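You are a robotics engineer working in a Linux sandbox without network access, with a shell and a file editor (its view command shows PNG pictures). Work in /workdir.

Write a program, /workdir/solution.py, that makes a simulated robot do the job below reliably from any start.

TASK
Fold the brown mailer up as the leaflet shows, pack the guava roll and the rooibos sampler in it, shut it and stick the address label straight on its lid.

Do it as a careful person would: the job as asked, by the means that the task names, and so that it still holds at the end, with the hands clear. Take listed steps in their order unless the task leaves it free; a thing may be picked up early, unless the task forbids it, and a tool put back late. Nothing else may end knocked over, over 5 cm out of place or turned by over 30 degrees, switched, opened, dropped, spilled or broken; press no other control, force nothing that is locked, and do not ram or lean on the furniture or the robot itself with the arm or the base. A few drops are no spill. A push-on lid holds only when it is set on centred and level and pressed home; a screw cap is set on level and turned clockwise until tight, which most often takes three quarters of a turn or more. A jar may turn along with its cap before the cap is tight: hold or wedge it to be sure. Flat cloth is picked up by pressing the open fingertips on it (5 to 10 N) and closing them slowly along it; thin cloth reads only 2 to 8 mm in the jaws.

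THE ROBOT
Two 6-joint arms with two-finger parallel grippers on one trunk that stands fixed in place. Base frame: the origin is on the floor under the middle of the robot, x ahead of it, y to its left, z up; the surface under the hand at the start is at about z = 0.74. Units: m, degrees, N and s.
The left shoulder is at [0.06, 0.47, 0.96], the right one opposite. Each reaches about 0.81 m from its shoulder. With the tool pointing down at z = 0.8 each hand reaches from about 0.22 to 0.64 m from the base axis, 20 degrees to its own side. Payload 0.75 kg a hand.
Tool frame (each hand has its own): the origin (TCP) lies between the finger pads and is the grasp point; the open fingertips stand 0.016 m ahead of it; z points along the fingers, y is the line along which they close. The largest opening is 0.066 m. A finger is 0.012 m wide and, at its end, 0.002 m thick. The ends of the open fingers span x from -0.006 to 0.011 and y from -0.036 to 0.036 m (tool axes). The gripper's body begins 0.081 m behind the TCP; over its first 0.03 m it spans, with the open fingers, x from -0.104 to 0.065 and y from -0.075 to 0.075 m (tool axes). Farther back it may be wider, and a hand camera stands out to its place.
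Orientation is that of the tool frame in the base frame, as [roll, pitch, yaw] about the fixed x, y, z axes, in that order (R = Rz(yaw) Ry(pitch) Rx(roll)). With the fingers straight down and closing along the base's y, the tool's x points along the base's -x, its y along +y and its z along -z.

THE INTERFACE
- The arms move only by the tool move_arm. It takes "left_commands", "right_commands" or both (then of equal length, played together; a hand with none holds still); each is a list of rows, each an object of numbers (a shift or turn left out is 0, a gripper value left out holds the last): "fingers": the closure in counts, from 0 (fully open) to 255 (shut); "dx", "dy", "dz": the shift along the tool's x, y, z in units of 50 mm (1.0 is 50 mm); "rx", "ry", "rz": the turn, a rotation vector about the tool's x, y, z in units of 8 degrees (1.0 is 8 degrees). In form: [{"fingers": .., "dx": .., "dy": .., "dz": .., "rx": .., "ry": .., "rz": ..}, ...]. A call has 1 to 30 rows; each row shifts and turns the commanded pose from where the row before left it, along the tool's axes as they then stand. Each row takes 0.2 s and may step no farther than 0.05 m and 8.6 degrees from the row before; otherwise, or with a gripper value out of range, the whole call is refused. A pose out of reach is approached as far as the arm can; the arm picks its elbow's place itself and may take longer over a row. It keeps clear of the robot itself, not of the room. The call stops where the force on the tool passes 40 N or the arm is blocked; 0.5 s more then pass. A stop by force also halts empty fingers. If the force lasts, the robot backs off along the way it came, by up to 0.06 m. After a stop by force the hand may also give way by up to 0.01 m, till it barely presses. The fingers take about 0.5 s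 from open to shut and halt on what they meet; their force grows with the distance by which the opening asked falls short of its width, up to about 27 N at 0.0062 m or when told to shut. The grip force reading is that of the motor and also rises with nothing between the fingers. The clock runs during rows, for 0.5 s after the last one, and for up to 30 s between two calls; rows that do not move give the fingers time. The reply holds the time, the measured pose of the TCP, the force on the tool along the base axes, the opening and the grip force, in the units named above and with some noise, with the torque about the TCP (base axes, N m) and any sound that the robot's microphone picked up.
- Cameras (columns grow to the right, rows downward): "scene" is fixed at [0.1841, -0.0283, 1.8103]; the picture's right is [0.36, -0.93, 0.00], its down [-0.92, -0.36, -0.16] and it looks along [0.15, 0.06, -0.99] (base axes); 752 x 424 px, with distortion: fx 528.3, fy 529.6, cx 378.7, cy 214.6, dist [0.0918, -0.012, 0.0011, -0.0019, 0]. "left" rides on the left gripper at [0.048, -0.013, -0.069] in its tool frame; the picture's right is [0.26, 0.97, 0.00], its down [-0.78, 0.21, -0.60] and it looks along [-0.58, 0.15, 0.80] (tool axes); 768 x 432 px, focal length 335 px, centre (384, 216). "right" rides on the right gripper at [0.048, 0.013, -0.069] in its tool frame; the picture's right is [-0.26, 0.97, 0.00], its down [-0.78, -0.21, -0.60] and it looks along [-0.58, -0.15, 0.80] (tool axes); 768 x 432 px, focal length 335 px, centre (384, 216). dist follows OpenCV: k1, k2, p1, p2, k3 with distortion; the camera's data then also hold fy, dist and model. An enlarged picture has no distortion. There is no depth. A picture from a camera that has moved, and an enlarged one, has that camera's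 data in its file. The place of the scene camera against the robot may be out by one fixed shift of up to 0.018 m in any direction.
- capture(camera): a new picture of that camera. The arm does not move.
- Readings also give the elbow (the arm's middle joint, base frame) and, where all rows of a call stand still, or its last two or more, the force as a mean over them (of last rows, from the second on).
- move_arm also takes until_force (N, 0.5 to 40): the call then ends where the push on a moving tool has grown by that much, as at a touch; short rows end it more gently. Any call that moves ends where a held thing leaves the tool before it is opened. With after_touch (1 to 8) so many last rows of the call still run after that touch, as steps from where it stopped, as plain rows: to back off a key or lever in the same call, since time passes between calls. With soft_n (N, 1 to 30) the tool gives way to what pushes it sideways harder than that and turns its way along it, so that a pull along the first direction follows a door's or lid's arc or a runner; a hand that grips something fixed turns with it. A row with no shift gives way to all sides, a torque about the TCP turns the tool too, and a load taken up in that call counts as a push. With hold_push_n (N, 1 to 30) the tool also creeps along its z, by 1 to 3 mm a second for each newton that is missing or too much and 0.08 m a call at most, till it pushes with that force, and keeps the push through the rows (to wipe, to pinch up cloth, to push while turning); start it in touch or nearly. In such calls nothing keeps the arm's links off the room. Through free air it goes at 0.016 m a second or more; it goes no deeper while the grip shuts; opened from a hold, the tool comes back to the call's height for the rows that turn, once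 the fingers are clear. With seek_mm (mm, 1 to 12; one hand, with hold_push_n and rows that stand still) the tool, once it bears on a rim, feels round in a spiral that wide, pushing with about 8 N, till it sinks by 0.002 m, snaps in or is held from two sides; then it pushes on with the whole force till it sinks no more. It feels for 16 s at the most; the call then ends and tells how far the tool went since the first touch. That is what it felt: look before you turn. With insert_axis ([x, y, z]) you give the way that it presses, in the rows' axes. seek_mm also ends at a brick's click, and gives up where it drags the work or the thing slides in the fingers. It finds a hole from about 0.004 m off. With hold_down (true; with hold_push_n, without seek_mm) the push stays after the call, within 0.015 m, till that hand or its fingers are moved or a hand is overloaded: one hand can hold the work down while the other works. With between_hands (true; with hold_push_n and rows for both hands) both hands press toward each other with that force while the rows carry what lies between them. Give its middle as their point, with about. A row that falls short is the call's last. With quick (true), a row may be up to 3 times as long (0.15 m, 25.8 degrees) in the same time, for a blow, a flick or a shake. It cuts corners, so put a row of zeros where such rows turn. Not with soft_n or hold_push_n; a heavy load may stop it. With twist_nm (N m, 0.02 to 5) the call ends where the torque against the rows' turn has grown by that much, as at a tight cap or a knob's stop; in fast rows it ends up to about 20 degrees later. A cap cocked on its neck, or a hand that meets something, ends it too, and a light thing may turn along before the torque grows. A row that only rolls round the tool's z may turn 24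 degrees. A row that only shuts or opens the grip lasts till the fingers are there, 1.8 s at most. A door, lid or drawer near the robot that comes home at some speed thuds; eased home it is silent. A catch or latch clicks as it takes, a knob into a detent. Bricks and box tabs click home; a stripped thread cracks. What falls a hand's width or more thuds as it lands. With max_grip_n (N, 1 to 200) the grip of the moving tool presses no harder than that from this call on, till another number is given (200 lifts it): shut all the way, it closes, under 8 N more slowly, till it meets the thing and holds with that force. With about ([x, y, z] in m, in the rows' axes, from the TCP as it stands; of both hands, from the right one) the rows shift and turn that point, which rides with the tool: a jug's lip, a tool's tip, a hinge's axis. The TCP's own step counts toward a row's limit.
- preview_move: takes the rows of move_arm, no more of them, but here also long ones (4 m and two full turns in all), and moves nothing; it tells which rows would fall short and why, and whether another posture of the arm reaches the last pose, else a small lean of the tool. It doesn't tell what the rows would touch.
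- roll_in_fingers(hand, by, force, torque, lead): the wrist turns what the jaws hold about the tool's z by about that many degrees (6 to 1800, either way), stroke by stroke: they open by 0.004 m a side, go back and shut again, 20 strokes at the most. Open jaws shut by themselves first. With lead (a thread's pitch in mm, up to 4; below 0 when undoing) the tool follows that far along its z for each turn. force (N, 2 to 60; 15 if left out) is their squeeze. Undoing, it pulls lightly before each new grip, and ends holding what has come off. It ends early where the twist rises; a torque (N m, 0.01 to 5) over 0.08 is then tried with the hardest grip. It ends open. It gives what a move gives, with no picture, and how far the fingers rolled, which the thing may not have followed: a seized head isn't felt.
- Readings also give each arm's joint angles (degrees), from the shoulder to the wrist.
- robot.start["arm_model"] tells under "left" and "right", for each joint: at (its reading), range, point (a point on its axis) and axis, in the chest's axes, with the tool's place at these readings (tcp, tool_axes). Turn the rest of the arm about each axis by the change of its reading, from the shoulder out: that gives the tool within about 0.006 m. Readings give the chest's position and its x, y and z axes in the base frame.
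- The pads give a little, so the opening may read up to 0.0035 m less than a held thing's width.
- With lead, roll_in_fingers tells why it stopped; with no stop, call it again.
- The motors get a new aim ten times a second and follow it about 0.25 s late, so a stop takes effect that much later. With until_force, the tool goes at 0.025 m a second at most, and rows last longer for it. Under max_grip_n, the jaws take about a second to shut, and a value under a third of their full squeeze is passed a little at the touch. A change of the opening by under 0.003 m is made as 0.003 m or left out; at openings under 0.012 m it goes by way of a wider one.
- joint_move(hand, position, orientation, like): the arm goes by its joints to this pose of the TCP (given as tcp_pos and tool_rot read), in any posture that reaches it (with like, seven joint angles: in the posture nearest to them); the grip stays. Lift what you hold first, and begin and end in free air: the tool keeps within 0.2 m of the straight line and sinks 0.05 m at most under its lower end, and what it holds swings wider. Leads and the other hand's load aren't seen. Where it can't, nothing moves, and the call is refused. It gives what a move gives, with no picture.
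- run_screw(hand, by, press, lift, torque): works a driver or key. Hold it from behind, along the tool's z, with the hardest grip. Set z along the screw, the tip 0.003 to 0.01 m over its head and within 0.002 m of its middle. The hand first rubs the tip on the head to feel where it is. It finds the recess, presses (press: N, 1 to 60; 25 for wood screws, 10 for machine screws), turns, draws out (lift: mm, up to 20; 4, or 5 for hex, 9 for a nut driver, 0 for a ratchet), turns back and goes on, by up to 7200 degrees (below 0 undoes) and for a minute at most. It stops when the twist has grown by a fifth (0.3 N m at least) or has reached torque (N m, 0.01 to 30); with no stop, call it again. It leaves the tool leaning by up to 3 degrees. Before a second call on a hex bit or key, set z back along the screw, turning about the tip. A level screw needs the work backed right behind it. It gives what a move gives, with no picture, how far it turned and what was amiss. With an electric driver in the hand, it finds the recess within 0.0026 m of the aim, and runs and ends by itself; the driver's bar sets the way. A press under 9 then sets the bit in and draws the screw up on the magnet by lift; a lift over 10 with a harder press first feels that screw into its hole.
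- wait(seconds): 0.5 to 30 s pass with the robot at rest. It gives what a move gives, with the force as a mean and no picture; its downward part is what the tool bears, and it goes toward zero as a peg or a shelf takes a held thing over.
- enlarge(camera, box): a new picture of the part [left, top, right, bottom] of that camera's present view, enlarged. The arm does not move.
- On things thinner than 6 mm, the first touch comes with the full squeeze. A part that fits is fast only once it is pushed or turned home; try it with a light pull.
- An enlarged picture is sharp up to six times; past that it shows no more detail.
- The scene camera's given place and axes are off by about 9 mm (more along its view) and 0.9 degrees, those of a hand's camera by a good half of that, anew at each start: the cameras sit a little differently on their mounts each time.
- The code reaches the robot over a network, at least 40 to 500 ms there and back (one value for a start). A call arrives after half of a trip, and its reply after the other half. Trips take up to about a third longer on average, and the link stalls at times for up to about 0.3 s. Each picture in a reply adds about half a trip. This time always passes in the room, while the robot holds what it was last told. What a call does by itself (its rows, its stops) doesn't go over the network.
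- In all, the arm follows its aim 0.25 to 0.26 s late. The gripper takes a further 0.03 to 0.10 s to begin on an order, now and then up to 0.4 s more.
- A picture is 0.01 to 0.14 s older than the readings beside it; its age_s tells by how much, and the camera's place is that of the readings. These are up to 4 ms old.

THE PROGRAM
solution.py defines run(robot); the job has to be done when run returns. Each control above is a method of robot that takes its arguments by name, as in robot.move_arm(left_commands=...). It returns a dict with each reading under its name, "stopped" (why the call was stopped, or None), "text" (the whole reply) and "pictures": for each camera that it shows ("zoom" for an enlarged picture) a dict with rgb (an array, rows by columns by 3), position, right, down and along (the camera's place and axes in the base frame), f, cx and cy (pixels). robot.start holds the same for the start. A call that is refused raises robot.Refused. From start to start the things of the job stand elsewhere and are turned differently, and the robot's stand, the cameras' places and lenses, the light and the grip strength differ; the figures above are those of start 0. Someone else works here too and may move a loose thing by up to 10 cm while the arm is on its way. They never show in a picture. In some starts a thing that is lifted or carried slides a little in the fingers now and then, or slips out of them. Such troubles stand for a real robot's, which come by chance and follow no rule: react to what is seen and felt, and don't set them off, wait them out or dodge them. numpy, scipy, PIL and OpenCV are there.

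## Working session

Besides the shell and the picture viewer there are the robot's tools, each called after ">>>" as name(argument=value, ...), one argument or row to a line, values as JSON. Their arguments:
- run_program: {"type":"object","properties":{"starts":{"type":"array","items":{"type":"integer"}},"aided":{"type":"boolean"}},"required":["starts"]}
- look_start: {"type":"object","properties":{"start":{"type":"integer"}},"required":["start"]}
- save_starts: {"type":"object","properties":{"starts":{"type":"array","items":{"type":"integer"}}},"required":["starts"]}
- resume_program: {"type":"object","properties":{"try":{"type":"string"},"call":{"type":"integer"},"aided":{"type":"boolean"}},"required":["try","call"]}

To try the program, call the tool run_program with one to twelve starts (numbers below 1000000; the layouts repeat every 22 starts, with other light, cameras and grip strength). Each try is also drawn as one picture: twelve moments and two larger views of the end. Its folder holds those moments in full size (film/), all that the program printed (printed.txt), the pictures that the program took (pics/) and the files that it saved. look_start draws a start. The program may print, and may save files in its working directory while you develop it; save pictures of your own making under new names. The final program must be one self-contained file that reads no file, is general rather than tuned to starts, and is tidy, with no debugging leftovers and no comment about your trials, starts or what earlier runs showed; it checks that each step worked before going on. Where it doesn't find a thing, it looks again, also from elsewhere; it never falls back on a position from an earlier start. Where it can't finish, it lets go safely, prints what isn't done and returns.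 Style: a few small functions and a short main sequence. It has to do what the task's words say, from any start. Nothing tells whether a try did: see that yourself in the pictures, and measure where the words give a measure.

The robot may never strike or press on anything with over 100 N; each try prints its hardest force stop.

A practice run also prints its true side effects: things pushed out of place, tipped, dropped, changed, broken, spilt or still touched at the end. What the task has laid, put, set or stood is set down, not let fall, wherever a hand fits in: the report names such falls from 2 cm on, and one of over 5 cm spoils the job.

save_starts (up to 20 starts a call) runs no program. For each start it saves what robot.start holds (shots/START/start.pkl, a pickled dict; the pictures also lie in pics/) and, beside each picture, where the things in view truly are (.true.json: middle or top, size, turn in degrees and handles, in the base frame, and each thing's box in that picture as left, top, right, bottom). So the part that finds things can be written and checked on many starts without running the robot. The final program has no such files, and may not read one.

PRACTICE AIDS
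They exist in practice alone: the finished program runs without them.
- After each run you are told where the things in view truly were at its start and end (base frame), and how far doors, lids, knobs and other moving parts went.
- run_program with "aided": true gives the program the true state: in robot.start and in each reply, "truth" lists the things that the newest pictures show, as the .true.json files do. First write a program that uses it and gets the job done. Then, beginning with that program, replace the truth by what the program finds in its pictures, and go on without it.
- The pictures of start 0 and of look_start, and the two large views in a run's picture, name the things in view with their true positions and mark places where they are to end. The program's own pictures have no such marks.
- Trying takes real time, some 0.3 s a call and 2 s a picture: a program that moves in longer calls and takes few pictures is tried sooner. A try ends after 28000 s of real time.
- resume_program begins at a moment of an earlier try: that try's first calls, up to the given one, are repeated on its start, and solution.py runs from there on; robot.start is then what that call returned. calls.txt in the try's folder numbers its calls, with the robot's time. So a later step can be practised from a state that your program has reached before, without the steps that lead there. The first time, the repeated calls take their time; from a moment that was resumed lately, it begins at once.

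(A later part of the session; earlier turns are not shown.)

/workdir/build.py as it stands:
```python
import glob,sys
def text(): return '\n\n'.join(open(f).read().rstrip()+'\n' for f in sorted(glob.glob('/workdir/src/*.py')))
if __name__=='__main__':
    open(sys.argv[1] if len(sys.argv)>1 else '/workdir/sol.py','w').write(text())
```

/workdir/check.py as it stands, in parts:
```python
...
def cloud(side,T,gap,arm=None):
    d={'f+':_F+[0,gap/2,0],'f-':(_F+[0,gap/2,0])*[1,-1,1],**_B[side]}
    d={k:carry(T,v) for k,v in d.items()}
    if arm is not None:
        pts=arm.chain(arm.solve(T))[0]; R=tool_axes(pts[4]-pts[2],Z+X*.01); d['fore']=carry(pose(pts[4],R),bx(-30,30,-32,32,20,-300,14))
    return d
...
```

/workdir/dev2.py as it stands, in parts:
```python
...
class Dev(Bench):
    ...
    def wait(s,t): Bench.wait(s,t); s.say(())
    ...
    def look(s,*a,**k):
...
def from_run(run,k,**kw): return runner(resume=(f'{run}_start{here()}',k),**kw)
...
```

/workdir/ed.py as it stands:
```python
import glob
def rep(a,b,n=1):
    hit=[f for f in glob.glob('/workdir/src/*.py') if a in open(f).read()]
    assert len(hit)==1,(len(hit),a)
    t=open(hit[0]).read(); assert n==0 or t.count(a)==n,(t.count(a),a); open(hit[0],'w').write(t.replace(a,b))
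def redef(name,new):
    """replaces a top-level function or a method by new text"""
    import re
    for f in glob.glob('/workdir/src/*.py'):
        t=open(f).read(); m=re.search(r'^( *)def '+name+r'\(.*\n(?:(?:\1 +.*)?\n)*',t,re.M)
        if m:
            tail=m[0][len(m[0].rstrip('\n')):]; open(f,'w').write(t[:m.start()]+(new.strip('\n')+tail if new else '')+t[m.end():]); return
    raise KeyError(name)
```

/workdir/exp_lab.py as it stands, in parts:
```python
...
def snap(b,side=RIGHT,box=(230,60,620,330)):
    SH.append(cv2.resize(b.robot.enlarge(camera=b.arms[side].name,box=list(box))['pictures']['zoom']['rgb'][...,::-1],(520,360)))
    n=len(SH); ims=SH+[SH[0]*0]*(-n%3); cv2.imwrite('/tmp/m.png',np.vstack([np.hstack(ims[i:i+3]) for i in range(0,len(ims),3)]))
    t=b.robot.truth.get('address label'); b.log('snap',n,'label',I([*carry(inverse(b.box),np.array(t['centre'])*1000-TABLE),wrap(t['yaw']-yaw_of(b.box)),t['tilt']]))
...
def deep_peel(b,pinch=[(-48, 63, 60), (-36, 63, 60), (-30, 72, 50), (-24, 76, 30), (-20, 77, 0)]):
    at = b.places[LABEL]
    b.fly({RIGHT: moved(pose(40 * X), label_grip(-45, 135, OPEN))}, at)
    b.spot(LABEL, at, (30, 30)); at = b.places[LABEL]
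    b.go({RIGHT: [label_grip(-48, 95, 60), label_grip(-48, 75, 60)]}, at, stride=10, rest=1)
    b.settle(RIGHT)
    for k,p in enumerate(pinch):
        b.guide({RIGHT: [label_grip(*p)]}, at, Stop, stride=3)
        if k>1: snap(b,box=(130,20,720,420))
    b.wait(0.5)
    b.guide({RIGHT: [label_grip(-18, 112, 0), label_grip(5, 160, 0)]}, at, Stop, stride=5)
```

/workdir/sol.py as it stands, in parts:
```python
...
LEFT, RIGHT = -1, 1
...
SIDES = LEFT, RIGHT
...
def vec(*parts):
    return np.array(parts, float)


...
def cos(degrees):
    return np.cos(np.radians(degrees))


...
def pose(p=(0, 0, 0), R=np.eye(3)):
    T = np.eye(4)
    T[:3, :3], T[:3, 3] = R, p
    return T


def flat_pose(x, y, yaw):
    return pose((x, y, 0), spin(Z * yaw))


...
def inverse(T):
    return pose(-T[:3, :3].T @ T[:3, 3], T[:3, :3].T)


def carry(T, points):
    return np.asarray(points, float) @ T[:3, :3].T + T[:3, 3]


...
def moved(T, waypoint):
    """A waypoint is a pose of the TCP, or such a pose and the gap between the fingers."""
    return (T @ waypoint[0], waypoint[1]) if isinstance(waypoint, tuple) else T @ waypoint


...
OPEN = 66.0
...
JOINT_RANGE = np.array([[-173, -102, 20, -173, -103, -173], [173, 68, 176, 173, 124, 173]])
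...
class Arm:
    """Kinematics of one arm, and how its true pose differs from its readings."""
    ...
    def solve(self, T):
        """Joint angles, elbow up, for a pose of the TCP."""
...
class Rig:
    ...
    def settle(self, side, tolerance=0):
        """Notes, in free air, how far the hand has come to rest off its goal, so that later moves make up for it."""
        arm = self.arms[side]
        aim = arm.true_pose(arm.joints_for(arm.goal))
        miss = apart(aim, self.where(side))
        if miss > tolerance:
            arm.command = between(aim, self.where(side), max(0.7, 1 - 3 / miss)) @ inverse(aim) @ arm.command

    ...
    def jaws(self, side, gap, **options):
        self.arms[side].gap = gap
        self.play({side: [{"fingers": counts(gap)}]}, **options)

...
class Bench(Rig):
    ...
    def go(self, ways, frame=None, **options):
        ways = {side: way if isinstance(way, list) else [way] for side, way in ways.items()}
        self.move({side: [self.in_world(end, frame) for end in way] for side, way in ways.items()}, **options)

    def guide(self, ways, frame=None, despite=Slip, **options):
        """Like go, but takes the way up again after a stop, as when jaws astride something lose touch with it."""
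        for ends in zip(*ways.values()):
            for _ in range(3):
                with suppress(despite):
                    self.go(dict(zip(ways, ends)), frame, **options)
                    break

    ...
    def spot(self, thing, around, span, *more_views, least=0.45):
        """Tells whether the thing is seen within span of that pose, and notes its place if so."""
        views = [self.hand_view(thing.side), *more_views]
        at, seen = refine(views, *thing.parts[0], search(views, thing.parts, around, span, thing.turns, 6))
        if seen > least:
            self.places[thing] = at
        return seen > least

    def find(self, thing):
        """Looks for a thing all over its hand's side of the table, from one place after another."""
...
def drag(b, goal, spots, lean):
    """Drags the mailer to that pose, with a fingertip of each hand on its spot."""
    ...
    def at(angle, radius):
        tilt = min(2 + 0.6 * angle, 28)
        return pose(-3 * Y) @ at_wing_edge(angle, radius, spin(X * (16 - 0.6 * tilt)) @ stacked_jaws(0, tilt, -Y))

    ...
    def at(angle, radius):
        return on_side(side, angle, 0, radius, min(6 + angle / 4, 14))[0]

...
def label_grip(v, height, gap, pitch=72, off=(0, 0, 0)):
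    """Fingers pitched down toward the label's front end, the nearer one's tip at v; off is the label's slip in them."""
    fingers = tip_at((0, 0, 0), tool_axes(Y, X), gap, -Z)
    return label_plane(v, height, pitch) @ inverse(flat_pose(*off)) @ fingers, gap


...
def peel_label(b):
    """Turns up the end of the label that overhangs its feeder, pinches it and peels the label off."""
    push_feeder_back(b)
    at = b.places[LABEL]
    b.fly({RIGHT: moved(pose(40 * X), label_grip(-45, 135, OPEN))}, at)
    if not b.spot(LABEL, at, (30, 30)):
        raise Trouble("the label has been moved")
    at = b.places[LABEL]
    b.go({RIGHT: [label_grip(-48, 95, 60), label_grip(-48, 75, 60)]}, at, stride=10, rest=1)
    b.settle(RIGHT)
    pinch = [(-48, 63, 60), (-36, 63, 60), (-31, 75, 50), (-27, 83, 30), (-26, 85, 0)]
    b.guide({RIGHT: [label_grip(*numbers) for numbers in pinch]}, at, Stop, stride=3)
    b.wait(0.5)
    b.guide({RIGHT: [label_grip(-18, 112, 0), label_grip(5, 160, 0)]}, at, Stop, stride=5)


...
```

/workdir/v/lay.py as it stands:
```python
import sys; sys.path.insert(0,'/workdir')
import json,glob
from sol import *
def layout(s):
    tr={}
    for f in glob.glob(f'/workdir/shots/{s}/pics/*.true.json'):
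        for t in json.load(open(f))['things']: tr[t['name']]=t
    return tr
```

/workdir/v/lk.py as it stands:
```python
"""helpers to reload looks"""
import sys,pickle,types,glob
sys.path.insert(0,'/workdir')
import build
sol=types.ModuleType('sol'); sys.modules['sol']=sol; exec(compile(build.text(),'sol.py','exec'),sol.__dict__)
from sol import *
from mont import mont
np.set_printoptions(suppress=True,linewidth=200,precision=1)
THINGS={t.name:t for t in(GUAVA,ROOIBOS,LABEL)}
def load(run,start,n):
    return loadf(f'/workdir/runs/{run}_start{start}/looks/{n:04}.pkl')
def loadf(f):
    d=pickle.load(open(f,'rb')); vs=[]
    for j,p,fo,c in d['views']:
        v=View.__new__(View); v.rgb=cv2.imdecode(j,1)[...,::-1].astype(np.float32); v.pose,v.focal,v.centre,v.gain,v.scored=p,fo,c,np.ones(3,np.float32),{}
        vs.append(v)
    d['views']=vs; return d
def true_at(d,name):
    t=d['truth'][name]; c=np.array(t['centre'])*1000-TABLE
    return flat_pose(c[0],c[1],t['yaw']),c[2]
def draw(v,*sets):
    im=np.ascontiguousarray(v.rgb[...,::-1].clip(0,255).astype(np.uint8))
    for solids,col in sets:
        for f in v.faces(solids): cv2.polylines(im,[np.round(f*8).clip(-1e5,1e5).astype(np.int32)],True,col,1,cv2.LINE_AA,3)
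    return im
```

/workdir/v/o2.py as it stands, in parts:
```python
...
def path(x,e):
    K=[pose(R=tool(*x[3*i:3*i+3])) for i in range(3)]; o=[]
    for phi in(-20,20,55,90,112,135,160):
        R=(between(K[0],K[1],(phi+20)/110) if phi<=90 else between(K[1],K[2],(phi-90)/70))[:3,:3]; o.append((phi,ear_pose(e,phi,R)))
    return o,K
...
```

View /tmp/m.png

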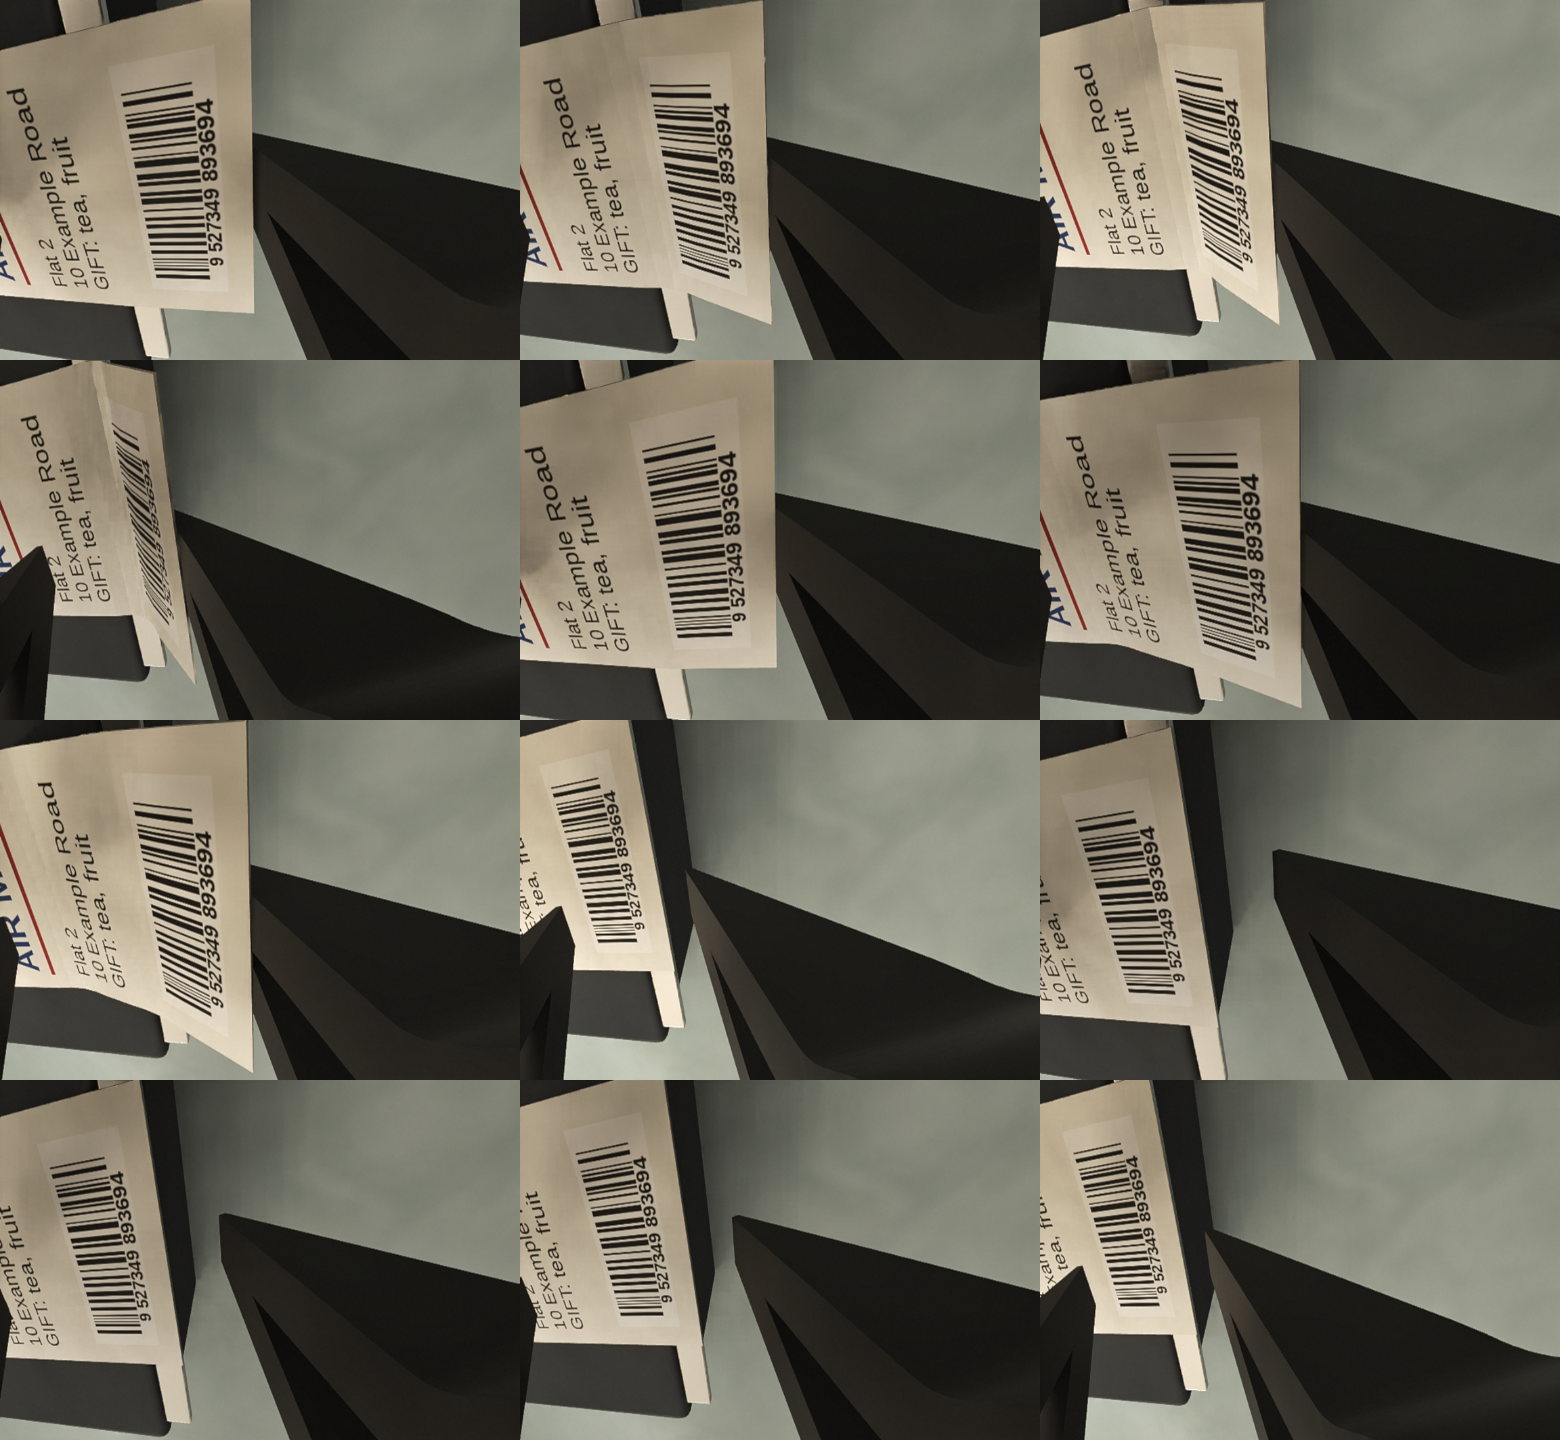

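```bash
cd /workdir && cat check.py | head -50; cat > v/t_pitch.py <<'E'
from lk import *
sys.path.insert(0,'/workdir'); import check
from lay import layout
def sdist(P,T,h):
    Q=carry(inverse(T),P); Q[:,:2]=abs(Q[:,:2]); Q-=h; return (np.linalg.norm(np.maximum(Q,0),axis=1)+np.minimum(Q.max(1),0)).min()
a=Arm(RIGHT)
for L in range(22):
    t=layout(L)['address label']; at=flat_pose(t['centre'][0]*1000,t['centre'][1]*1000,t['yaw']); e=carry(at,-41*Y)
    o=[]
    for p in (45,52,58,65,72):
        T,g=label_grip(-48,81-OPEN*cos(p) if p>58 else 50,OPEN,p); T=at@T; q=a.solve(T); m=np.minimum(q-JOINT_RANGE[0],JOINT_RANGE[1]-q)
        d=min(sdist(P,pose((-10,0,0)),(200,900,93)) for P in check.cloud(RIGHT,T,g,None).values())
        o.append(f'{p}: d={d:3.0f} q{m.argmin()}={m.min():3.0f} r={np.linalg.norm((T[:3,3]-199.7*T[:3,2]-a.shoulder)[:2]):3.0f}')
    print(f'{L:2} end({e[0]:.0f},{e[1]:.0f}) {t["yaw"]+90:3.0f}',*o,sep=' | ')
E
cd v; python t_pitch.py
```

```text
"""dev: clearances and sketches"""
from sol import *
np.set_printoptions(suppress=True,linewidth=200,precision=1)
def hexa(a,b,step=5):
    """surface points of a solid between two rectangles (x0,x1,y0,y1,z)"""
    P=[]; n=int(abs(a[4]-b[4])/step)+2
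    for k,t in enumerate(np.linspace(0,1,n)):
        x0,x1,y0,y1,z=np.array(a)*(1-t)+np.array(b)*t
        xs=np.linspace(x0,x1,int(abs(x1-x0)/step)+2); ys=np.linspace(y0,y1,int(abs(y1-y0)/step)+2)
        P+=[(x,y,z) for i,x in enumerate(xs) for j,y in enumerate(ys) if k in(0,n-1) or i in(0,len(xs)-1) or j in(0,len(ys)-1)]
    return np.array(P,float)
def bx(x0,x1,y0,y1,z0,z1,step=7): return hexa((x0,x1,y0,y1,z0),(x0,x1,y0,y1,z1),step)
_F=np.vstack([hexa((-1,9,0,2,15.5),(-28,28,0,26,-55),3),hexa((-22,22,0,26,-55),(-22,22,0,26,-72),6)])
_B={s:{'rail':bx(-20,20,-75,75,-72,-100),'cam':bx(22,62,s*13-13,s*13+13,-62,-95),'d405':np.vstack([bx(-110,-60,-21,21,-97,-140),bx(-60,-35,-18,18,-115,-137)]),'body':bx(-37,20,-30,30,-100,-135),'wrist':bx(-28,28,-28,28,-135,-228,10)} for s in(-1,1)}
def cloud(side,T,gap,arm=None):
    d={'f+':_F+[0,gap/2,0],'f-':(_F+[0,gap/2,0])*[1,-1,1],**_B[side]}
    d={k:carry(T,v) for k,v in d.items()}
    if arm is not None:
        pts=arm.chain(arm.solve(T))[0]; R=tool_axes(pts[4]-pts[2],Z+X*.01); d['fore']=carry(pose(pts[4],R),bx(-30,30,-32,32,20,-300,14))
    return d
def panel_dist(P,name,T):
    Q=carry(inverse(T),P); poly=np.array(PANELS[name][3],float); a=poly; e=np.roll(poly,-1,0)-a
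    d=Q[:,None,:2]-a; t=np.clip((d*e).sum(2)/(e*e).sum(1),0,1); d2=np.linalg.norm(d-t[...,None]*e,axis=2).min(1)
    cr=((a[:,1]>Q[:,1:2])!=((a+e)[:,1]>Q[:,1:2]))&(Q[:,:1]<a[:,0]+e[:,0]*(Q[:,1:2]-a[:,1])/(e[:,1]+1e-9)); ins=cr.sum(1)%2==1
    dz=abs(Q[:,2]-1.5)-1.5
    return np.where(ins,np.where(dz<2,-np.minimum(d2,9)*(dz<0)+np.maximum(dz,0),dz),np.hypot(d2,np.maximum(dz,0)))
def nm(k): return k if isinstance(k,str) else k[0]+''.join(('L' if x<0 else 'R') if i==0 and k[0]!='wall' else ('f' if x<0 else 'b') for i,x in enumerate(k[1:]))
ARMS={s:Arm(s) for s in(-1,1)}
OBST={'feeder':(flat_pose(319,-340,-119),(60,59,76)),'label':(flat_pose(282,-319,-119),(30,41,76)),'guava':(flat_pose(374,287,177),(63,20,17)),'rooibos':(flat_pose(407,420,110),(48,23,18))}
def box_dist(P,T,h):
    Q=carry(inverse(T),P); Q[:,:2]=abs(Q[:,:2]); return np.linalg.norm(np.maximum(Q-h,0),axis=1).min()
def report(tag,B,angles,hands,lim=12):
    """hands: side -> (T in box frame, gap)"""
    from scipy.spatial import cKDTree
    out=[]; C={}
    for s,(T,g) in hands.items():
        n='LR'[s>0]
        try: q=ARMS[s].joints_for(B@T); pts=ARMS[s].chain(q)[0]; out.append(f'{n}: d{np.linalg.norm(pts[4]-pts[0]):.0f} q{np.round(q[3:]).astype(int)}')
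        except Trouble as e: out.append(f'{n}: !!{e}'); C[s]=cloud(s,B@T,g); continue
        C[s]=cloud(s,B@T,g,ARMS[s])
    PP=panel_poses(angles)
    for s in C:
        n='LR'[s>0]
        for k,P in C[s].items():
            if k[0]!='f' or k=='fore':
                if P[:,2].min()<lim+3: out.append(f'{n}.{k}/table {P[:,2].min():.0f}')
            d=np.hypot(np.maximum(P[:,0]-190,0),np.maximum(P[:,2]-93,0)).min()
            if d<lim+15: out.append(f'{n}.{k}/plate {d:.0f}')
            for o,(T,h) in OBST.items():
                d=box_dist(P,T,h)
 0 end(489,-246) -18 | 45: d=182 q1= 38 r=404 | 52: d=190 q1= 38 r=416 | 58: d=198 q1= 38 r=427 | 65: d=210 q1= 37 r=442 | 72: d=225 q1= 36 r=458
 1 end(200,-456)  -6 | 45: d=-29 q2= -9 r= 33 | 52: d=-26 q2= -7 r= 41 | 58: d=-24 q2= -3 r= 56 | 65: d=-19 q2=  1 r= 77 | 72: d=-13 q2=  7 r=101
 2 end(266,-428)  16 | 45: d=-11 q2= -1 r= 74 | 52: d= -1 q2=  3 r= 96 | 58: d=  4 q2=  8 r=117 | 65: d= 15 q2= 13 r=142 | 72: d= 29 q2= 19 r=167
 3 end(299,-375) -13 | 45: d=  1 q2= 17 r=169 | 52: d= 11 q2= 20 r=180 | 58: d= 21 q2= 22 r=192 | 65: d= 33 q2= 26 r=208 | 72: d= 50 q2= 30 r=227
 4 end(427,-251)  -9 | 45: d=117 q1= 45 r=338 | 52: d=126 q1= 46 r=351 | 58: d=135 q1= 46 r=364 | 65: d=149 q1= 46 r=381 | 72: d=165 q1= 45 r=399
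 5 end(256,-531) -11 | 45: d=-12 q2= -2 r= 70 | 52: d= -5 q2=  3 r= 92 | 58: d=  1 q2=  7 r=112 | 65: d= 11 q2= 12 r=137 | 72: d= 23 q2= 18 r=163
 6 end(226,-332) -28 | 45: d=-21 q2= 26 r=211 | 52: d=-17 q2= 25 r=207 | 58: d=-13 q2= 25 r=204 | 65: d= -7 q2= 25 r=205 | 72: d= -0 q2= 26 r=208
 7 end(261,-346) -17 | 45: d=-11 q2= 20 r=183 | 52: d= -3 q2= 21 r=186 | 58: d=  3 q2= 22 r=192 | 65: d= 14 q2= 24 r=202 | 72: d= 27 q2= 28 r=214
 8 end(276,-396) -13 | 45: d=-11 q2= 11 r=138 | 52: d=  0 q2= 13 r=149 | 58: d=  9 q2= 16 r=161 | 65: d= 22 q2= 20 r=177 | 72: d= 39 q2= 24 r=197
 9 end(233,-391)   1 | 45: d=-18 q2=  2 r= 89 | 52: d=-13 q2=  4 r=101 | 58: d= -9 q2=  7 r=114 | 65: d= -3 q2= 11 r=133 | 72: d=  7 q2= 16 r=155
10 end(354,-287) -11 | 45: d= 45 q2= 37 r=267 | 52: d= 56 q2= 39 r=278 | 58: d= 67 q2= 42 r=288 | 65: d= 82 q2= 45 r=303 | 72: d= 96 q2= 50 r=320
11 end(286,-366) -20 | 45: d= -5 q2= 20 r=184 | 52: d=  3 q2= 22 r=190 | 58: d= 12 q2= 23 r=198 | 65: d= 26 q2= 26 r=210 | 72: d= 44 q2= 30 r=225
12 end(255,-442)  -9 | 45: d=-12 q2=  0 r= 81 | 52: d= -5 q2=  4 r= 97 | 58: d=  0 q2=  7 r=113 | 65: d= 10 q2= 12 r=135 | 72: d= 23 q2= 17 r=158
13 end(209,-401) -10 | 45: d=-27 q2=  3 r= 98 | 52: d=-23 q2=  4 r=100 | 58: d=-21 q2=  6 r=106 | 65: d=-16 q2=  9 r=118 | 72: d= -9 q2= 13 r=135
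14 end(377,-441)   4 | 45: d= 68 q3= -2 r=183 | 52: d= 78 q3=  1 r=205 | 58: d= 88 q3= 15 r=226 | 65: d=103 q2= 34 r=251 | 72: d=118 q2= 40 r=276
15 end(295,-481)  20 | 45: d= -3 q2=  7 r=119 | 52: d=  7 q2= 11 r=135 | 58: d= 16 q2= 14 r=152 | 65: d= 30 q5= -5 r=173 | 72: d= 47 q2= 24 r=196
16 end(466,-331)  -2 | 45: d=157 q2= 46 r=308 | 52: d=166 q1= 49 r=328 | 58: d=175 q1= 48 r=346 | 65: d=188 q1= 47 r=368 | 72: d=203 q1= 46 r=392
17 end(258,-435)   3 | 45: d=-11 q2= -2 r= 70 | 52: d= -3 q2=  2 r= 91 | 58: d=  3 q2=  7 r=110 | 65: d= 14 q2= 12 r=135 | 72: d= 27 q2= 17 r=160
18 end(319,-418)  16 | 45: d= 12 q3=  3 r=128 | 52: d= 25 q3=  6 r=150 | 58: d= 36 q3= 16 r=171 | 65: d= 48 q2= 23 r=196 | 72: d= 63 q2= 29 r=221
19 end(367,-348)  12 | 45: d= 57 q3= 21 r=199 | 52: d= 67 q2= 28 r=221 | 58: d= 78 q2= 32 r=240 | 65: d= 92 q2= 37 r=265 | 72: d=106 q2= 43 r=290
20 end(315,-338)  -2 | 45: d= 11 q2= 20 r=185 | 52: d= 24 q2= 23 r=200 | 58: d= 35 q2= 27 r=214 | 65: d= 48 q2= 31 r=233 | 72: d= 63 q2= 36 r=254
21 end(246,-299) -29 | 45: d=-14 q2= 34 r=250 | 52: d= -9 q2= 33 r=246 | 58: d= -4 q2= 33 r=244 | 65: d=  4 q2= 33 r=244 | 72: d= 15 q2= 34 r=247
```

```bash
cd /workdir && cat > solution.py <<'E'
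import sys; sys.path.insert(0,'/workdir')
from exp_lab import *
def f(b):
    b.find(LABEL); at = b.places[LABEL]
    b.fly({RIGHT: moved(pose(40 * X), label_grip(-45, 135, OPEN))}, at)
    b.spot(LABEL, at, (30, 30)); at = b.places[LABEL]
    for d in (3.5,-3.5,0,-6):
        b.go({RIGHT: [label_grip(-52, 95, OPEN), label_grip(-48, 75, OPEN)]}, at, stride=10, rest=1)
        b.settle(RIGHT)
        for k,p in enumerate([[(-48-d, 60, 66), (-39.5, 60, 66)], [(-32, 75, 56)], [(-26, 80, 30)]]):
            b.go({RIGHT: [label_grip(v+d,z,g) for v,z,g in p]}, at, stride=3)
            snap(b,box=(330,40,720,310))
        b.guide({RIGHT: [label_grip(-52,85,60)]}, at, Stop, stride=3)
run=from_run('082',14,only=f)
E
```

```text
(no output)
```

>>> resume_program(
  try="082_start278",
  call=884,
  aided=true,
)

```text
start 278: the program ran to its end; ended at 1038 s after 37 calls; force stops 0; side effects: none; picture: runs/090_start278/film.png
truly, at the start (base frame, m): brown mailer middle [0.355, -0.089, 0.741], turned -128.0 degrees; guava roll middle [0.528, 0.188, 0.748], turned 79.0 degrees; brown mailer inside top [0.358, -0.092, 0.743], turned -128.0 degrees; rooibos sampler middle [0.403, 0.193, 0.749], turned -127.0 degrees; address label middle [0.418, -0.438, 0.815], turned -86.0 degrees; brown mailer left front ear middle [0.359, 0.054, 0.741], turned to -0.0 degrees (shut 90.0, open 0.0); brown mailer left outer wall middle [0.431, 0.008, 0.741], turned to -0.0 degrees (shut 90.0, open 0.0); brown mailer left wall top middle [0.451, 0.034, 0.741], turned to 0.0 degrees (shut 90.0, open 0.0); brown mailer left inner wall middle [0.471, 0.059, 0.741], turned to 0.0 degrees (shut 90.0, open 0.0); brown mailer front wall middle [0.288, -0.036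, 0.741], turned to 0.0 degrees (shut 90.0, open 0.0); brown mailer right outer wall middle [0.279, -0.186, 0.741], turned to -0.0 degrees (shut 90.0, open 0.0); brown mailer right wall top middle [0.259, -0.212, 0.741], turned to 0.0 degrees (shut 90.0, open 0.0); brown mailer right back ear middle [0.351, -0.232, 0.741], turned to 0.0 degrees (shut 90.0, open 0.0); brown mailer right front ear middle [0.218, -0.127, 0.741], turned to -0.0 degrees (shut 90.0, open 0.0); brown mailer right inner wall middle [0.239, -0.237, 0.741], turned to 0.0 degrees (shut 90.0, open 0.0); brown mailer back wall middle [0.423, -0.142, 0.741], turned to -0.0 degrees (shut 90.0, open 0.0)
truly, at the end (base frame, m): address label middle [0.418, -0.438, 0.815], turned -86.0 degrees; label feeder middle [0.46, -0.435, 0.777], turned -86.0 degrees; brown mailer left wall top middle [0.405, 0.107, 0.801], turned to 83.2 degrees (shut 90.0, open 0.0); brown mailer left outer wall middle [0.405, 0.111, 0.771], turned to 89.6 degrees (shut 90.0, open 0.0); brown mailer left inner wall middle [0.405, 0.103, 0.772], turned to 96.1 degrees (shut 90.0, open 0.0); brown mailer left lid wing middle [0.405, 0.094, 0.777], turned to 103.2 degrees (shut 90.0, open 0.0); white plug middle [0.355, 0.423, 0.746], turned 174.0 degrees; blue plug middle [0.288, 0.459, 0.746], turned 174.0 degrees; brown mailer lid middle [0.404, 0.017, 0.798], turned to 91.1 degrees (shut 90.0, open 0.0); brown mailer front wall middle [0.346, 0.018, 0.771], turned to 89.1 degrees (shut 90.0, open 0.0); brown mailer tuck flap middle [0.349, 0.018, 0.77], turned to 88.6 degrees (shut 90.0, open 0.0); brown mailer back wall middle [0.459, 0.016, 0.771], turned to 91.3 degrees (shut 90.0, open 0.0); mailer leaflet middle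 [0.712, -0.359, 0.873], turned -94.0 degrees; brown mailer right wall top middle [0.402, -0.073, 0.801], turned to 90.1 degrees (shut 90.0, open 0.0); brown mailer right inner wall middle [0.402, -0.069, 0.772], turned to 89.2 degrees (shut 90.0, open 0.0); brown mailer right outer wall middle [0.402, -0.076, 0.771], turned to 89.5 degrees (shut 90.0, open 0.0)
truly, parts that move: brown mailer left front ear turns from 90 (shut) to 0 (open) degrees: -0 at the start, -0 to -0 on the way, -0 at the end; brown mailer left outer wall turns from 90 (shut) to 0 (open) degrees: -0 at the start, -0 to 89.6 on the way, 89.6 at the end; brown mailer left wall top turns from 90 (shut) to 0 (open) degrees: 0 at the start, 0 to 83.2 on the way, 83.2 at the end; brown mailer left inner wall turns from 90 (shut) to 0 (open) degrees: 0 at the start, 0 to 96.1 on the way, 96.1 at the end; brown mailer front wall turns from 90 (shut) to 0 (open) degrees: 0 at the start, 0 to 89.1 on the way, 89.1 at the end; brown mailer right outer wall turns from 90 (shut) to 0 (open) degrees: -0 at the start, -0 to 89.5 on the way, 89.5 at the end; brown mailer right wall top turns from 90 (shut) to 0 (open) degrees: 0 at the start, 0 to 90.1 on the way, 90.1 at the end; brown mailer right back ear turns from 90 (shut) to 0 (open) degrees: 0 at the start, 0 to 0 on the way, 0 at the end
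```

```bash
cd /workdir; tail -32 runs/090_start278/trace.txt | cut -c1-110 | grep -B1 snap | grep -v "^--" | paste - -; python -c "
import cv2; im=cv2.imread('/tmp/m.png'); cv2.imwrite('/tmp/m.png',cv2.resize(im,None,fx=.65,fy=.65,interpolation=cv2.INTER_AREA))"
```

```text
891  R(455,18,71)e(-1,-0,1)F(2,-10,1)g66.0 	892 snap 1 label (457,21,75,5,0)
893  R(455,20,84)e(-1,-1,1)F(0,-2,-8)g55.9 	894 snap 2 label (456,23,84,5,0)
895  R(456,14,85)e(-0,-1,1)F(-1,10,-4)g29.9 	896 snap 3 label (456,26,87,5,0)
899  R(456,12,71)e(-0,1,0)F(0,-11,2)g63.5 	900 snap 4 label (457,21,75,5,0)
901  R(456,13,84)e(-0,-1,0)F(0,-2,-10)g55.7 	902 snap 5 label (457,22,81,5,7)
903  R(457,7,85)e(-0,-0,0)F(-2,11,-4)g29.7 	904 snap 6 label (456,24,86,5,14)
907  R(456,15,70)e(-1,-0,0)F(2,-10,1)g63.7 	908 snap 7 label (457,21,75,5,0)
909  R(456,17,84)e(-1,-0,-0)F(-1,-2,-9)g55.2 	910 snap 8 label (457,22,83,5,11)
911  R(457,12,86)e(-0,0,2)F(-1,11,-5)g30.1 	912 snap 9 label (456,25,88,5,22)
915  R(457,8,71)e(-0,-0,0)F(1,-10,3)g66.0 	916 snap 10 label (457,21,75,5,0)
917  R(457,12,84)e(0,0,1)F(-0,-2,-8)g55.4 	918 snap 11 label (457,22,79,5,18)
919  R(458,5,85)e(0,-1,1)F(-1,12,-4)g30.6 	920 snap 12 label (456,24,83,5,35)
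```

View /tmp/m.png

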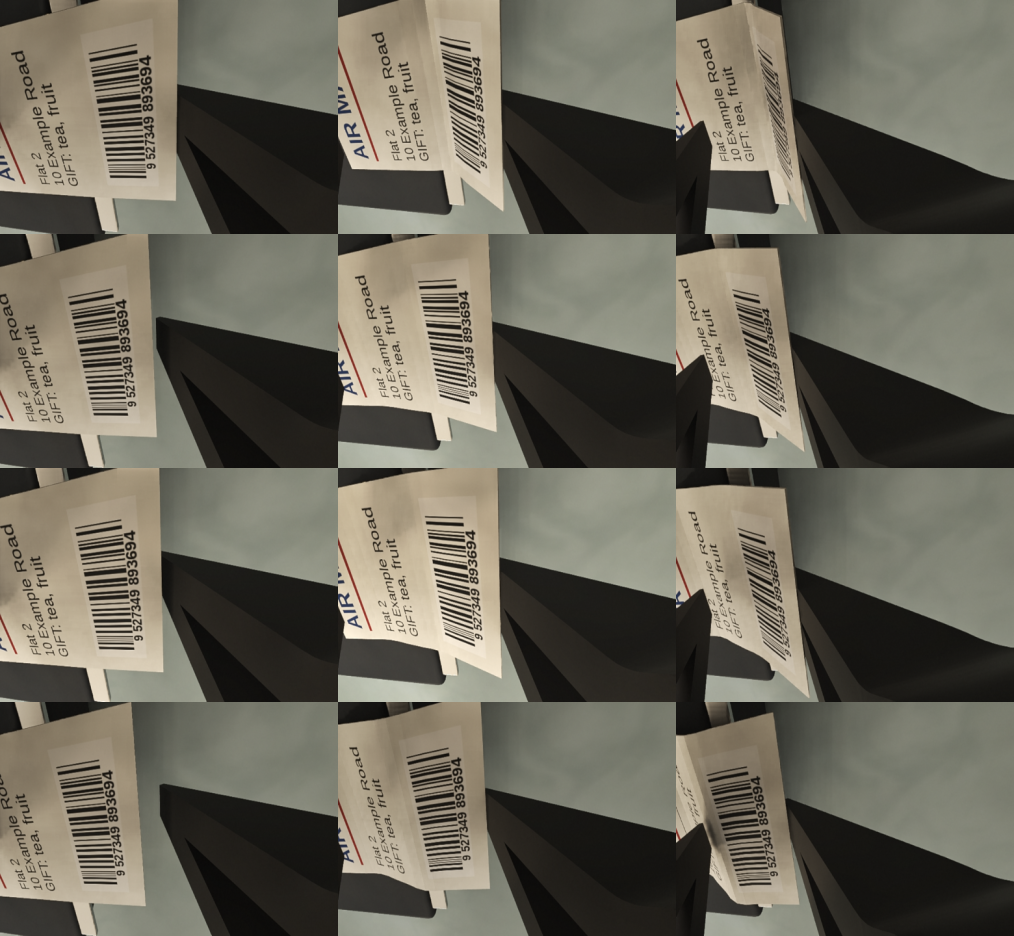

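```bash
cd /workdir && python - <<'E'
from ed import *
rep('''    b.go({RIGHT: [label_grip(-48, 95, 60), label_grip(-48, 75, 60)]}, at, stride=10, rest=1)''','''    b.go({RIGHT: [label_grip(-48, 95, OPEN), label_grip(-48, 75, OPEN)]}, at, stride=10, rest=1)''')
rep('''    pinch = [(-48, 63, 60), (-36, 63, 60), (-31, 75, 50), (-27, 83, 30), (-26, 85, 0)]''','''    pinch = [(-48, 60, OPEN), (-40, 60, OPEN), (-33.5, 75, 56), (-28, 81, 34), (-24.5, 82, 0)]''')
E
cat > solution.py <<'E'
import sys; sys.path.insert(0,'/workdir')
from dev2 import *
def f(b):
    b.look(); drag(b, flat_pose(330,70,-72), {s: vec(s * 70, 0, 61) for s in SIDES}, 40)
run=from_run('082',14,only=f,then=14)
E
```

```text
(no output)
```

>>> resume_program(
  try="082_start278",
  call=884,
  aided=true,
)

```text
start 278: the program ran to its end; ended at 1129 s after 166 calls; force stops 0; side effects: none; picture: runs/091_start278/film.png
truly, at the start (base frame, m): brown mailer middle [0.355, -0.089, 0.741], turned -128.0 degrees; guava roll middle [0.528, 0.188, 0.748], turned 79.0 degrees; brown mailer inside top [0.358, -0.092, 0.743], turned -128.0 degrees; rooibos sampler middle [0.403, 0.193, 0.749], turned -127.0 degrees; address label middle [0.418, -0.438, 0.815], turned -86.0 degrees; brown mailer left front ear middle [0.359, 0.054, 0.741], turned to -0.0 degrees (shut 90.0, open 0.0); brown mailer left outer wall middle [0.431, 0.008, 0.741], turned to -0.0 degrees (shut 90.0, open 0.0); brown mailer left wall top middle [0.451, 0.034, 0.741], turned to 0.0 degrees (shut 90.0, open 0.0); brown mailer left inner wall middle [0.471, 0.059, 0.741], turned to 0.0 degrees (shut 90.0, open 0.0); brown mailer front wall middle [0.288, -0.036, 0.741], turned to 0.0 degrees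 (shut 90.0, open 0.0); brown mailer right outer wall middle [0.279, -0.186, 0.741], turned to -0.0 degrees (shut 90.0, open 0.0); brown mailer right wall top middle [0.259, -0.212, 0.741], turned to 0.0 degrees (shut 90.0, open 0.0); brown mailer right back ear middle [0.351, -0.232, 0.741], turned to 0.0 degrees (shut 90.0, open 0.0); brown mailer right front ear middle [0.218, -0.127, 0.741], turned to -0.0 degrees (shut 90.0, open 0.0); brown mailer right inner wall middle [0.239, -0.237, 0.741], turned to 0.0 degrees (shut 90.0, open 0.0); brown mailer back wall middle [0.423, -0.142, 0.741], turned to -0.0 degrees (shut 90.0, open 0.0)
truly, at the end (base frame, m): brown mailer middle [0.392, 0.07, 0.741], turned -89.0 degrees; address label middle [0.392, 0.072, 0.801], turned -89.0 degrees; white plug middle [0.355, 0.423, 0.746], turned 174.0 degrees; brown mailer left wall top middle [0.391, 0.161, 0.801], turned to 83.2 degrees (shut 90.0, open 0.0); brown mailer right wall top middle [0.393, -0.02, 0.801], turned to 90.1 degrees (shut 90.0, open 0.0); brown mailer left outer wall middle [0.391, 0.164, 0.771], turned to 89.6 degrees (shut 90.0, open 0.0); brown mailer right outer wall middle [0.393, -0.023, 0.771], turned to 89.5 degrees (shut 90.0, open 0.0); brown mailer left front ear middle [0.359, 0.16, 0.77], turned to 89.5 degrees (shut 90.0, open 0.0); brown mailer right front ear middle [0.361, -0.02, 0.77], turned to 89.5 degrees (shut 90.0, open 0.0); brown mailer left inner wall middle [0.391, 0.157, 0.772], turned to 96.1 degrees (shut 90.0, open 0.0); brown mailer right inner wall middle [0.393, -0.016, 0.772], turned to 89.2 degrees (shut 90.0, open 0.0); brown mailer left lid wing middle [0.392, 0.147, 0.778], turned to 103.2 degrees (shut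 90.0, open 0.0); brown mailer right lid wing middle [0.393, -0.007, 0.778], turned to 103.2 degrees (shut 90.0, open 0.0); blue plug middle [0.288, 0.459, 0.746], turned 174.0 degrees; brown mailer lid middle [0.393, 0.07, 0.799], turned to 90.2 degrees (shut 90.0, open 0.0); brown mailer tuck flap middle [0.338, 0.07, 0.772], turned to 89.4 degrees (shut 90.0, open 0.0)
truly, parts that move: brown mailer left front ear turns from 90 (shut) to 0 (open) degrees: -0 at the start, -0 to 89.5 on the way, 89.5 at the end; brown mailer left outer wall turns from 90 (shut) to 0 (open) degrees: -0 at the start, -0 to 89.6 on the way, 89.6 at the end; brown mailer left wall top turns from 90 (shut) to 0 (open) degrees: 0 at the start, 0 to 83.2 on the way, 83.2 at the end; brown mailer left inner wall turns from 90 (shut) to 0 (open) degrees: 0 at the start, 0 to 96.1 on the way, 96.1 at the end; brown mailer front wall turns from 90 (shut) to 0 (open) degrees: 0 at the start, 0 to 89.4 on the way, 89.4 at the end; brown mailer right outer wall turns from 90 (shut) to 0 (open) degrees: -0 at the start, -0 to 89.5 on the way, 89.5 at the end; brown mailer right wall top turns from 90 (shut) to 0 (open) degrees: 0 at the start, 0 to 90.1 on the way, 90.1 at the end; brown mailer right back ear turns from 90 (shut) to 0 (open) degrees: 0 at the start, 0 to 0 on the way, 0 at the end
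DONE
```

```bash
cd /workdir; grep -v "dab:\|press:" runs/091_start278/trace.txt | cut -c1-150
```

```text
887  LOOK [-0.7  0.7  0.1] 0.98 wallb=91 lid=86 wingL=103 wallf=89 outerL=90 innerL=119 outerR=88 innerR=119 flap=89 wingR=103 | LG=103 LWT=83 LbE=90 
889 drag:968 L(-75,-2,157)e(-5,-2,-14)F(-8,-10,0)g0.0 R(71,-0,173)e(1,-0,2)F(9,-9,1)g0.0 
903 drag:970 L(-112,-91,63)e(6,6,1)F(9,12,5)g0.0 R(21,-47,62)e(6,5,0)F(11,-3,12)g0.0 
905 drag:973 L(-118,-98,63)e(6,5,1)F(10,10,5)g0.0 R(15,-52,62)e(6,5,0)F(12,-3,11)g0.0 
907 drag:973 L(-118,-98,63)e(6,4,1)F(7,9,4)g0.0 R(15,-52,62)e(6,4,0)F(12,-5,12)g0.0 
909 drag:974 L(-115,-100,148)e(2,-2,-5)F(0,-2,-7)g0.0 R(18,-49,155)e(3,3,2)F(0,-2,-8)g0.0 
911 stand_by:823 L(-249,57,159)e(-1,-3,-1)F(8,8,-3)g66.0 R(237,-99,163)e(1,-2,3)F(-6,12,-2)g65.8 
911 ## 14 stick the label on t=1014 box (330,70,-72)
914 stick_lab:1672 LOOK [-50.4 -73.5  17.5] 0.98 wallb=90 lid=85 wingL=103 wallf=89 outerL=89 innerL=124 outerR=88 innerR=122 flap=90 wingR=103 | LG=1
916 drag:968 L(-74,-4,168)e(-4,-4,-3)F(-10,-4,2)g0.0 R(71,2,173)e(1,2,2)F(8,-10,1)g0.0 
932 drag:970 L(-48,78,63)e(0,-4,1)F(-12,-10,16)g0.0 R(79,32,62)e(-6,-10,-0)F(5,-15,18)g0.0 
934 drag:973 L(-47,79,63)e(2,-7,1)F(-9,-9,14)g0.0 R(82,38,62)e(-10,-14,-0)F(5,-18,18)g0.0 
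936 drag:973 L(-47,80,63)e(4,-8,1)F(-2,-9,11)g0.0 R(83,41,62)e(-13,-16,-0)F(-0,-14,16)g0.0 
938 drag:974 L(-44,80,153)e(2,-0,-0)F(-1,-2,-7)g0.0 R(82,39,153)e(-1,-2,1)F(0,-1,-7)g0.0 Lid=81 Tuck=97 
940 stand_by:823 L(-254,-21,157)e(1,-1,-3)F(5,11,-3)g65.8 R(256,-21,159)e(1,-1,-1)F(-8,10,-1)g66.0 
943 stick_lab:1675 LOOK [-2.   0.7  0.3] 0.98 wallb=90 lid=81 wingL=100 wallf=90 outerL=91 innerL=131 outerR=86 innerR=122 flap=90 wingR=101 | LG=103 
945 find:927 R(470,-165,268)e(1,-2,-2)F(-3,8,3)g66.0 B(2,-1,1,-0) 
947 find:928 SPOT addre True (420,-435,-86) true (418,-438,75,-86,0)
949 peel_labe:1610 R(549,0,140)e(-0,-5,-5)F(-1,3,6)g66.0 B(2,-1,1,-0) 
950 peel_labe:1611 SPOT addre True (420,-436,-85) true (418,-438,75,-86,0)
952 peel_labe:1614 R(509,0,87)e(-2,0,1)F(0,2,6)g66.0 B(2,-1,1,-0) 
954 guide:777 R(511,2,70)e(0,1,-1)F(-1,3,6)g66.0 B(2,-1,1,-0) 
956 guide:777 R(512,9,69)e(1,1,-2)F(-0,-10,2)g66.0 B(2,-1,1,-0) 
958 guide:777 R(511,10,82)e(0,-0,-1)F(-1,-2,-9)g55.9 B(2,-1,1,-0) 
960 guide:777 R(511,6,86)e(1,1,-1)F(-0,11,-6)g34.5 B(2,-1,1,-0) 
962 guide:777 R(511,2,90)e(-1,10,8)F(-2,13,4)g0.0 B(2,-1,1,-0) 
963 peel_labe:1618 B(2,-1,1,-0) 
965 guide:777 R(511,-1,112)e(-0,0,-0)F(-1,-0,-8)g0.0 B(2,-1,1,-0) 
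967 guide:777 R(512,22,160)e(3,-0,-0)F(0,0,-8)g0.0 B(2,-1,1,-0) 
970 label_sli:1635 R(4,-17,131)e(4,3,-4)F(21,-4,3)g0.0 B(2,-1,1,-0) 
972 label_sli:1638 L(-112,25,189)e(-2,0,-1)F(-11,-12,-4)g65.8 B(2,-1,1,-0) 
974 label_sli:1639 R(0,-20,122)e(0,-0,-3)F(19,-4,4)g0.0 B(2,-1,1,-0) 
976 SLIP [-1.  13.5 -1.4] true (0,7,107,-2,32)
978 lay_label:1659 R(0,-32,71)e(-1,2,-1)F(19,-4,7)g0.0 B(1,-1,1,-0) Lid=87 Tuck=92 
980 lay_label:1661 L(-40,30,111)e(0,-0,1)F(2,3,5)g0.0 B(1,-1,1,-0) 
994 lay_label:1663 R(1,-27,82)e(-1,3,3)F(-18,5,-7)g16.1 B(2,-1,1,-0) 
996 guide:777 R(3,-52,80)e(1,1,-3)F(-20,5,-8)g16.1 B(2,-1,1,-0) 
998 guide:777 R(2,-70,95)e(1,0,-4)F(-20,4,-8)g16.1 B(2,-1,1,-0) 
1000 lay_label:1665 R(2,-71,165)e(1,-0,-3)F(1,-0,-6)g16.1 B(2,-1,1,-0) 
1002 stand_by:823 R(255,-23,160)e(0,2,-0)F(-9,10,-1)g66.0 B(3,-1,1,-0) 
1005 lay_label:1667 LOOK [0.9 0.7 0.3] 0.99 wallb=90 lid=89 wingL=100 wallf=90 outerL=93 innerL=135 outerR=89 innerR=120 flap=86 wingR=101 | LG=103 LW
1007 stick_lab:1678 R(110,-35,119)e(-0,-0,-1)F(-0,2,4)g0.0 B(-1,-1,1,0) 
1035 let_go:829 L(1,-36,62)e(1,0,2)F(-0,1,1)g0.0 B(-1,-1,1,0) 
1037 let_go:833 L(-48,-27,128)e(0,0,-2)F(8,9,-5)g0.0 B(-1,-1,1,0) 
1039 stand_by:823 L(-254,-18,160)e(1,-2,0)F(5,10,-2)g66.0 B(-1,-1,1,0) 
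1041 let_go:829 R(58,-33,61)e(-2,2,-1)F(1,-0,3)g0.0 B(-1,-1,1,0) 
1043 let_go:833 R(133,-34,120)e(0,1,-3)F(-8,9,-5)g0.0 B(-1,-1,1,0) 
1045 stand_by:823 R(254,-24,159)e(-0,-0,-1)F(1,0,-8)g66.0 B(-1,-1,1,0) 
1048 expect_sh:1536 LOOK [-1.8  0.6  0.2] 0.99 wallb=90 lid=96 wingL=100 wallf=89 outerL=90 innerL=134 outerR=87 innerR=120 flap=86 wingR=101 | LG=103
1050 stick_lab:1685 SPOT addre True (394,72,-89) true (392,72,61,-89,1)
```

```bash
cd /workdir && python - <<'E'
from ed import *
rep('''    pinch = [(-48, 60, OPEN), (-40, 60, OPEN), (-33.5, 75, 56), (-28, 81, 34), (-24.5, 82, 0)]
    b.guide({RIGHT: [label_grip(*numbers) for numbers in pinch]}, at, Stop, stride=3)
    b.wait(0.5)
''','''    turn_up = [(-48, 60, OPEN), (-40, 60, OPEN), (-33, 75, OPEN), (-29, 80, OPEN), (-30, 80, 13)]
    b.guide({RIGHT: [label_grip(*numbers) for numbers in turn_up]}, at, Stop, stride=1.8)
    b.jaws(RIGHT, 0)
''')
E
cat > solution.py <<'E'
import sys; sys.path.insert(0,'/workdir')
from dev2 import *
import dev2; dev2.PREVIEW=False
run=from_run('082',14)
E
for d in runs/082_*; do grep -o "Lid=[0-9]*" $d/trace.txt | tail -8 | tr '\n' ' '; echo $d; done
```

```text
Lid=63 Lid=71 Lid=79 Lid=84 Lid=91 Lid=87 Lid=91 Lid=92 runs/082_start264
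Lid=55 Lid=63 Lid=71 Lid=75 Lid=80 Lid=85 Lid=91 Lid=92 runs/082_start265
Lid=48 Lid=54 Lid=57 Lid=65 Lid=72 Lid=77 Lid=83 Lid=89 runs/082_start269
Lid=71 Lid=74 Lid=78 Lid=85 Lid=91 Lid=86 Lid=90 Lid=92 runs/082_start270
runs/082_start272
Lid=55 Lid=63 Lid=70 Lid=76 Lid=82 Lid=88 Lid=91 Lid=91 runs/082_start275
Lid=71 Lid=80 Lid=66 Lid=91 Lid=83 Lid=91 Lid=91 Lid=91 runs/082_start276
Lid=55 Lid=63 Lid=69 Lid=73 Lid=80 Lid=86 Lid=91 Lid=92 runs/082_start277
Lid=52 Lid=56 Lid=64 Lid=70 Lid=73 Lid=79 Lid=85 Lid=91 runs/082_start278
Lid=31 Lid=27 Lid=31 Lid=31 Lid=31 Lid=26 Lid=30 Lid=35 runs/082_start281
Lid=78 Lid=84 Lid=91 Lid=82 Lid=91 Lid=91 Lid=85 Lid=85 runs/082_start282
Lid=84 Lid=91 Lid=87 Lid=91 Lid=92 Lid=80 Lid=85 Lid=90 runs/082_start283
```

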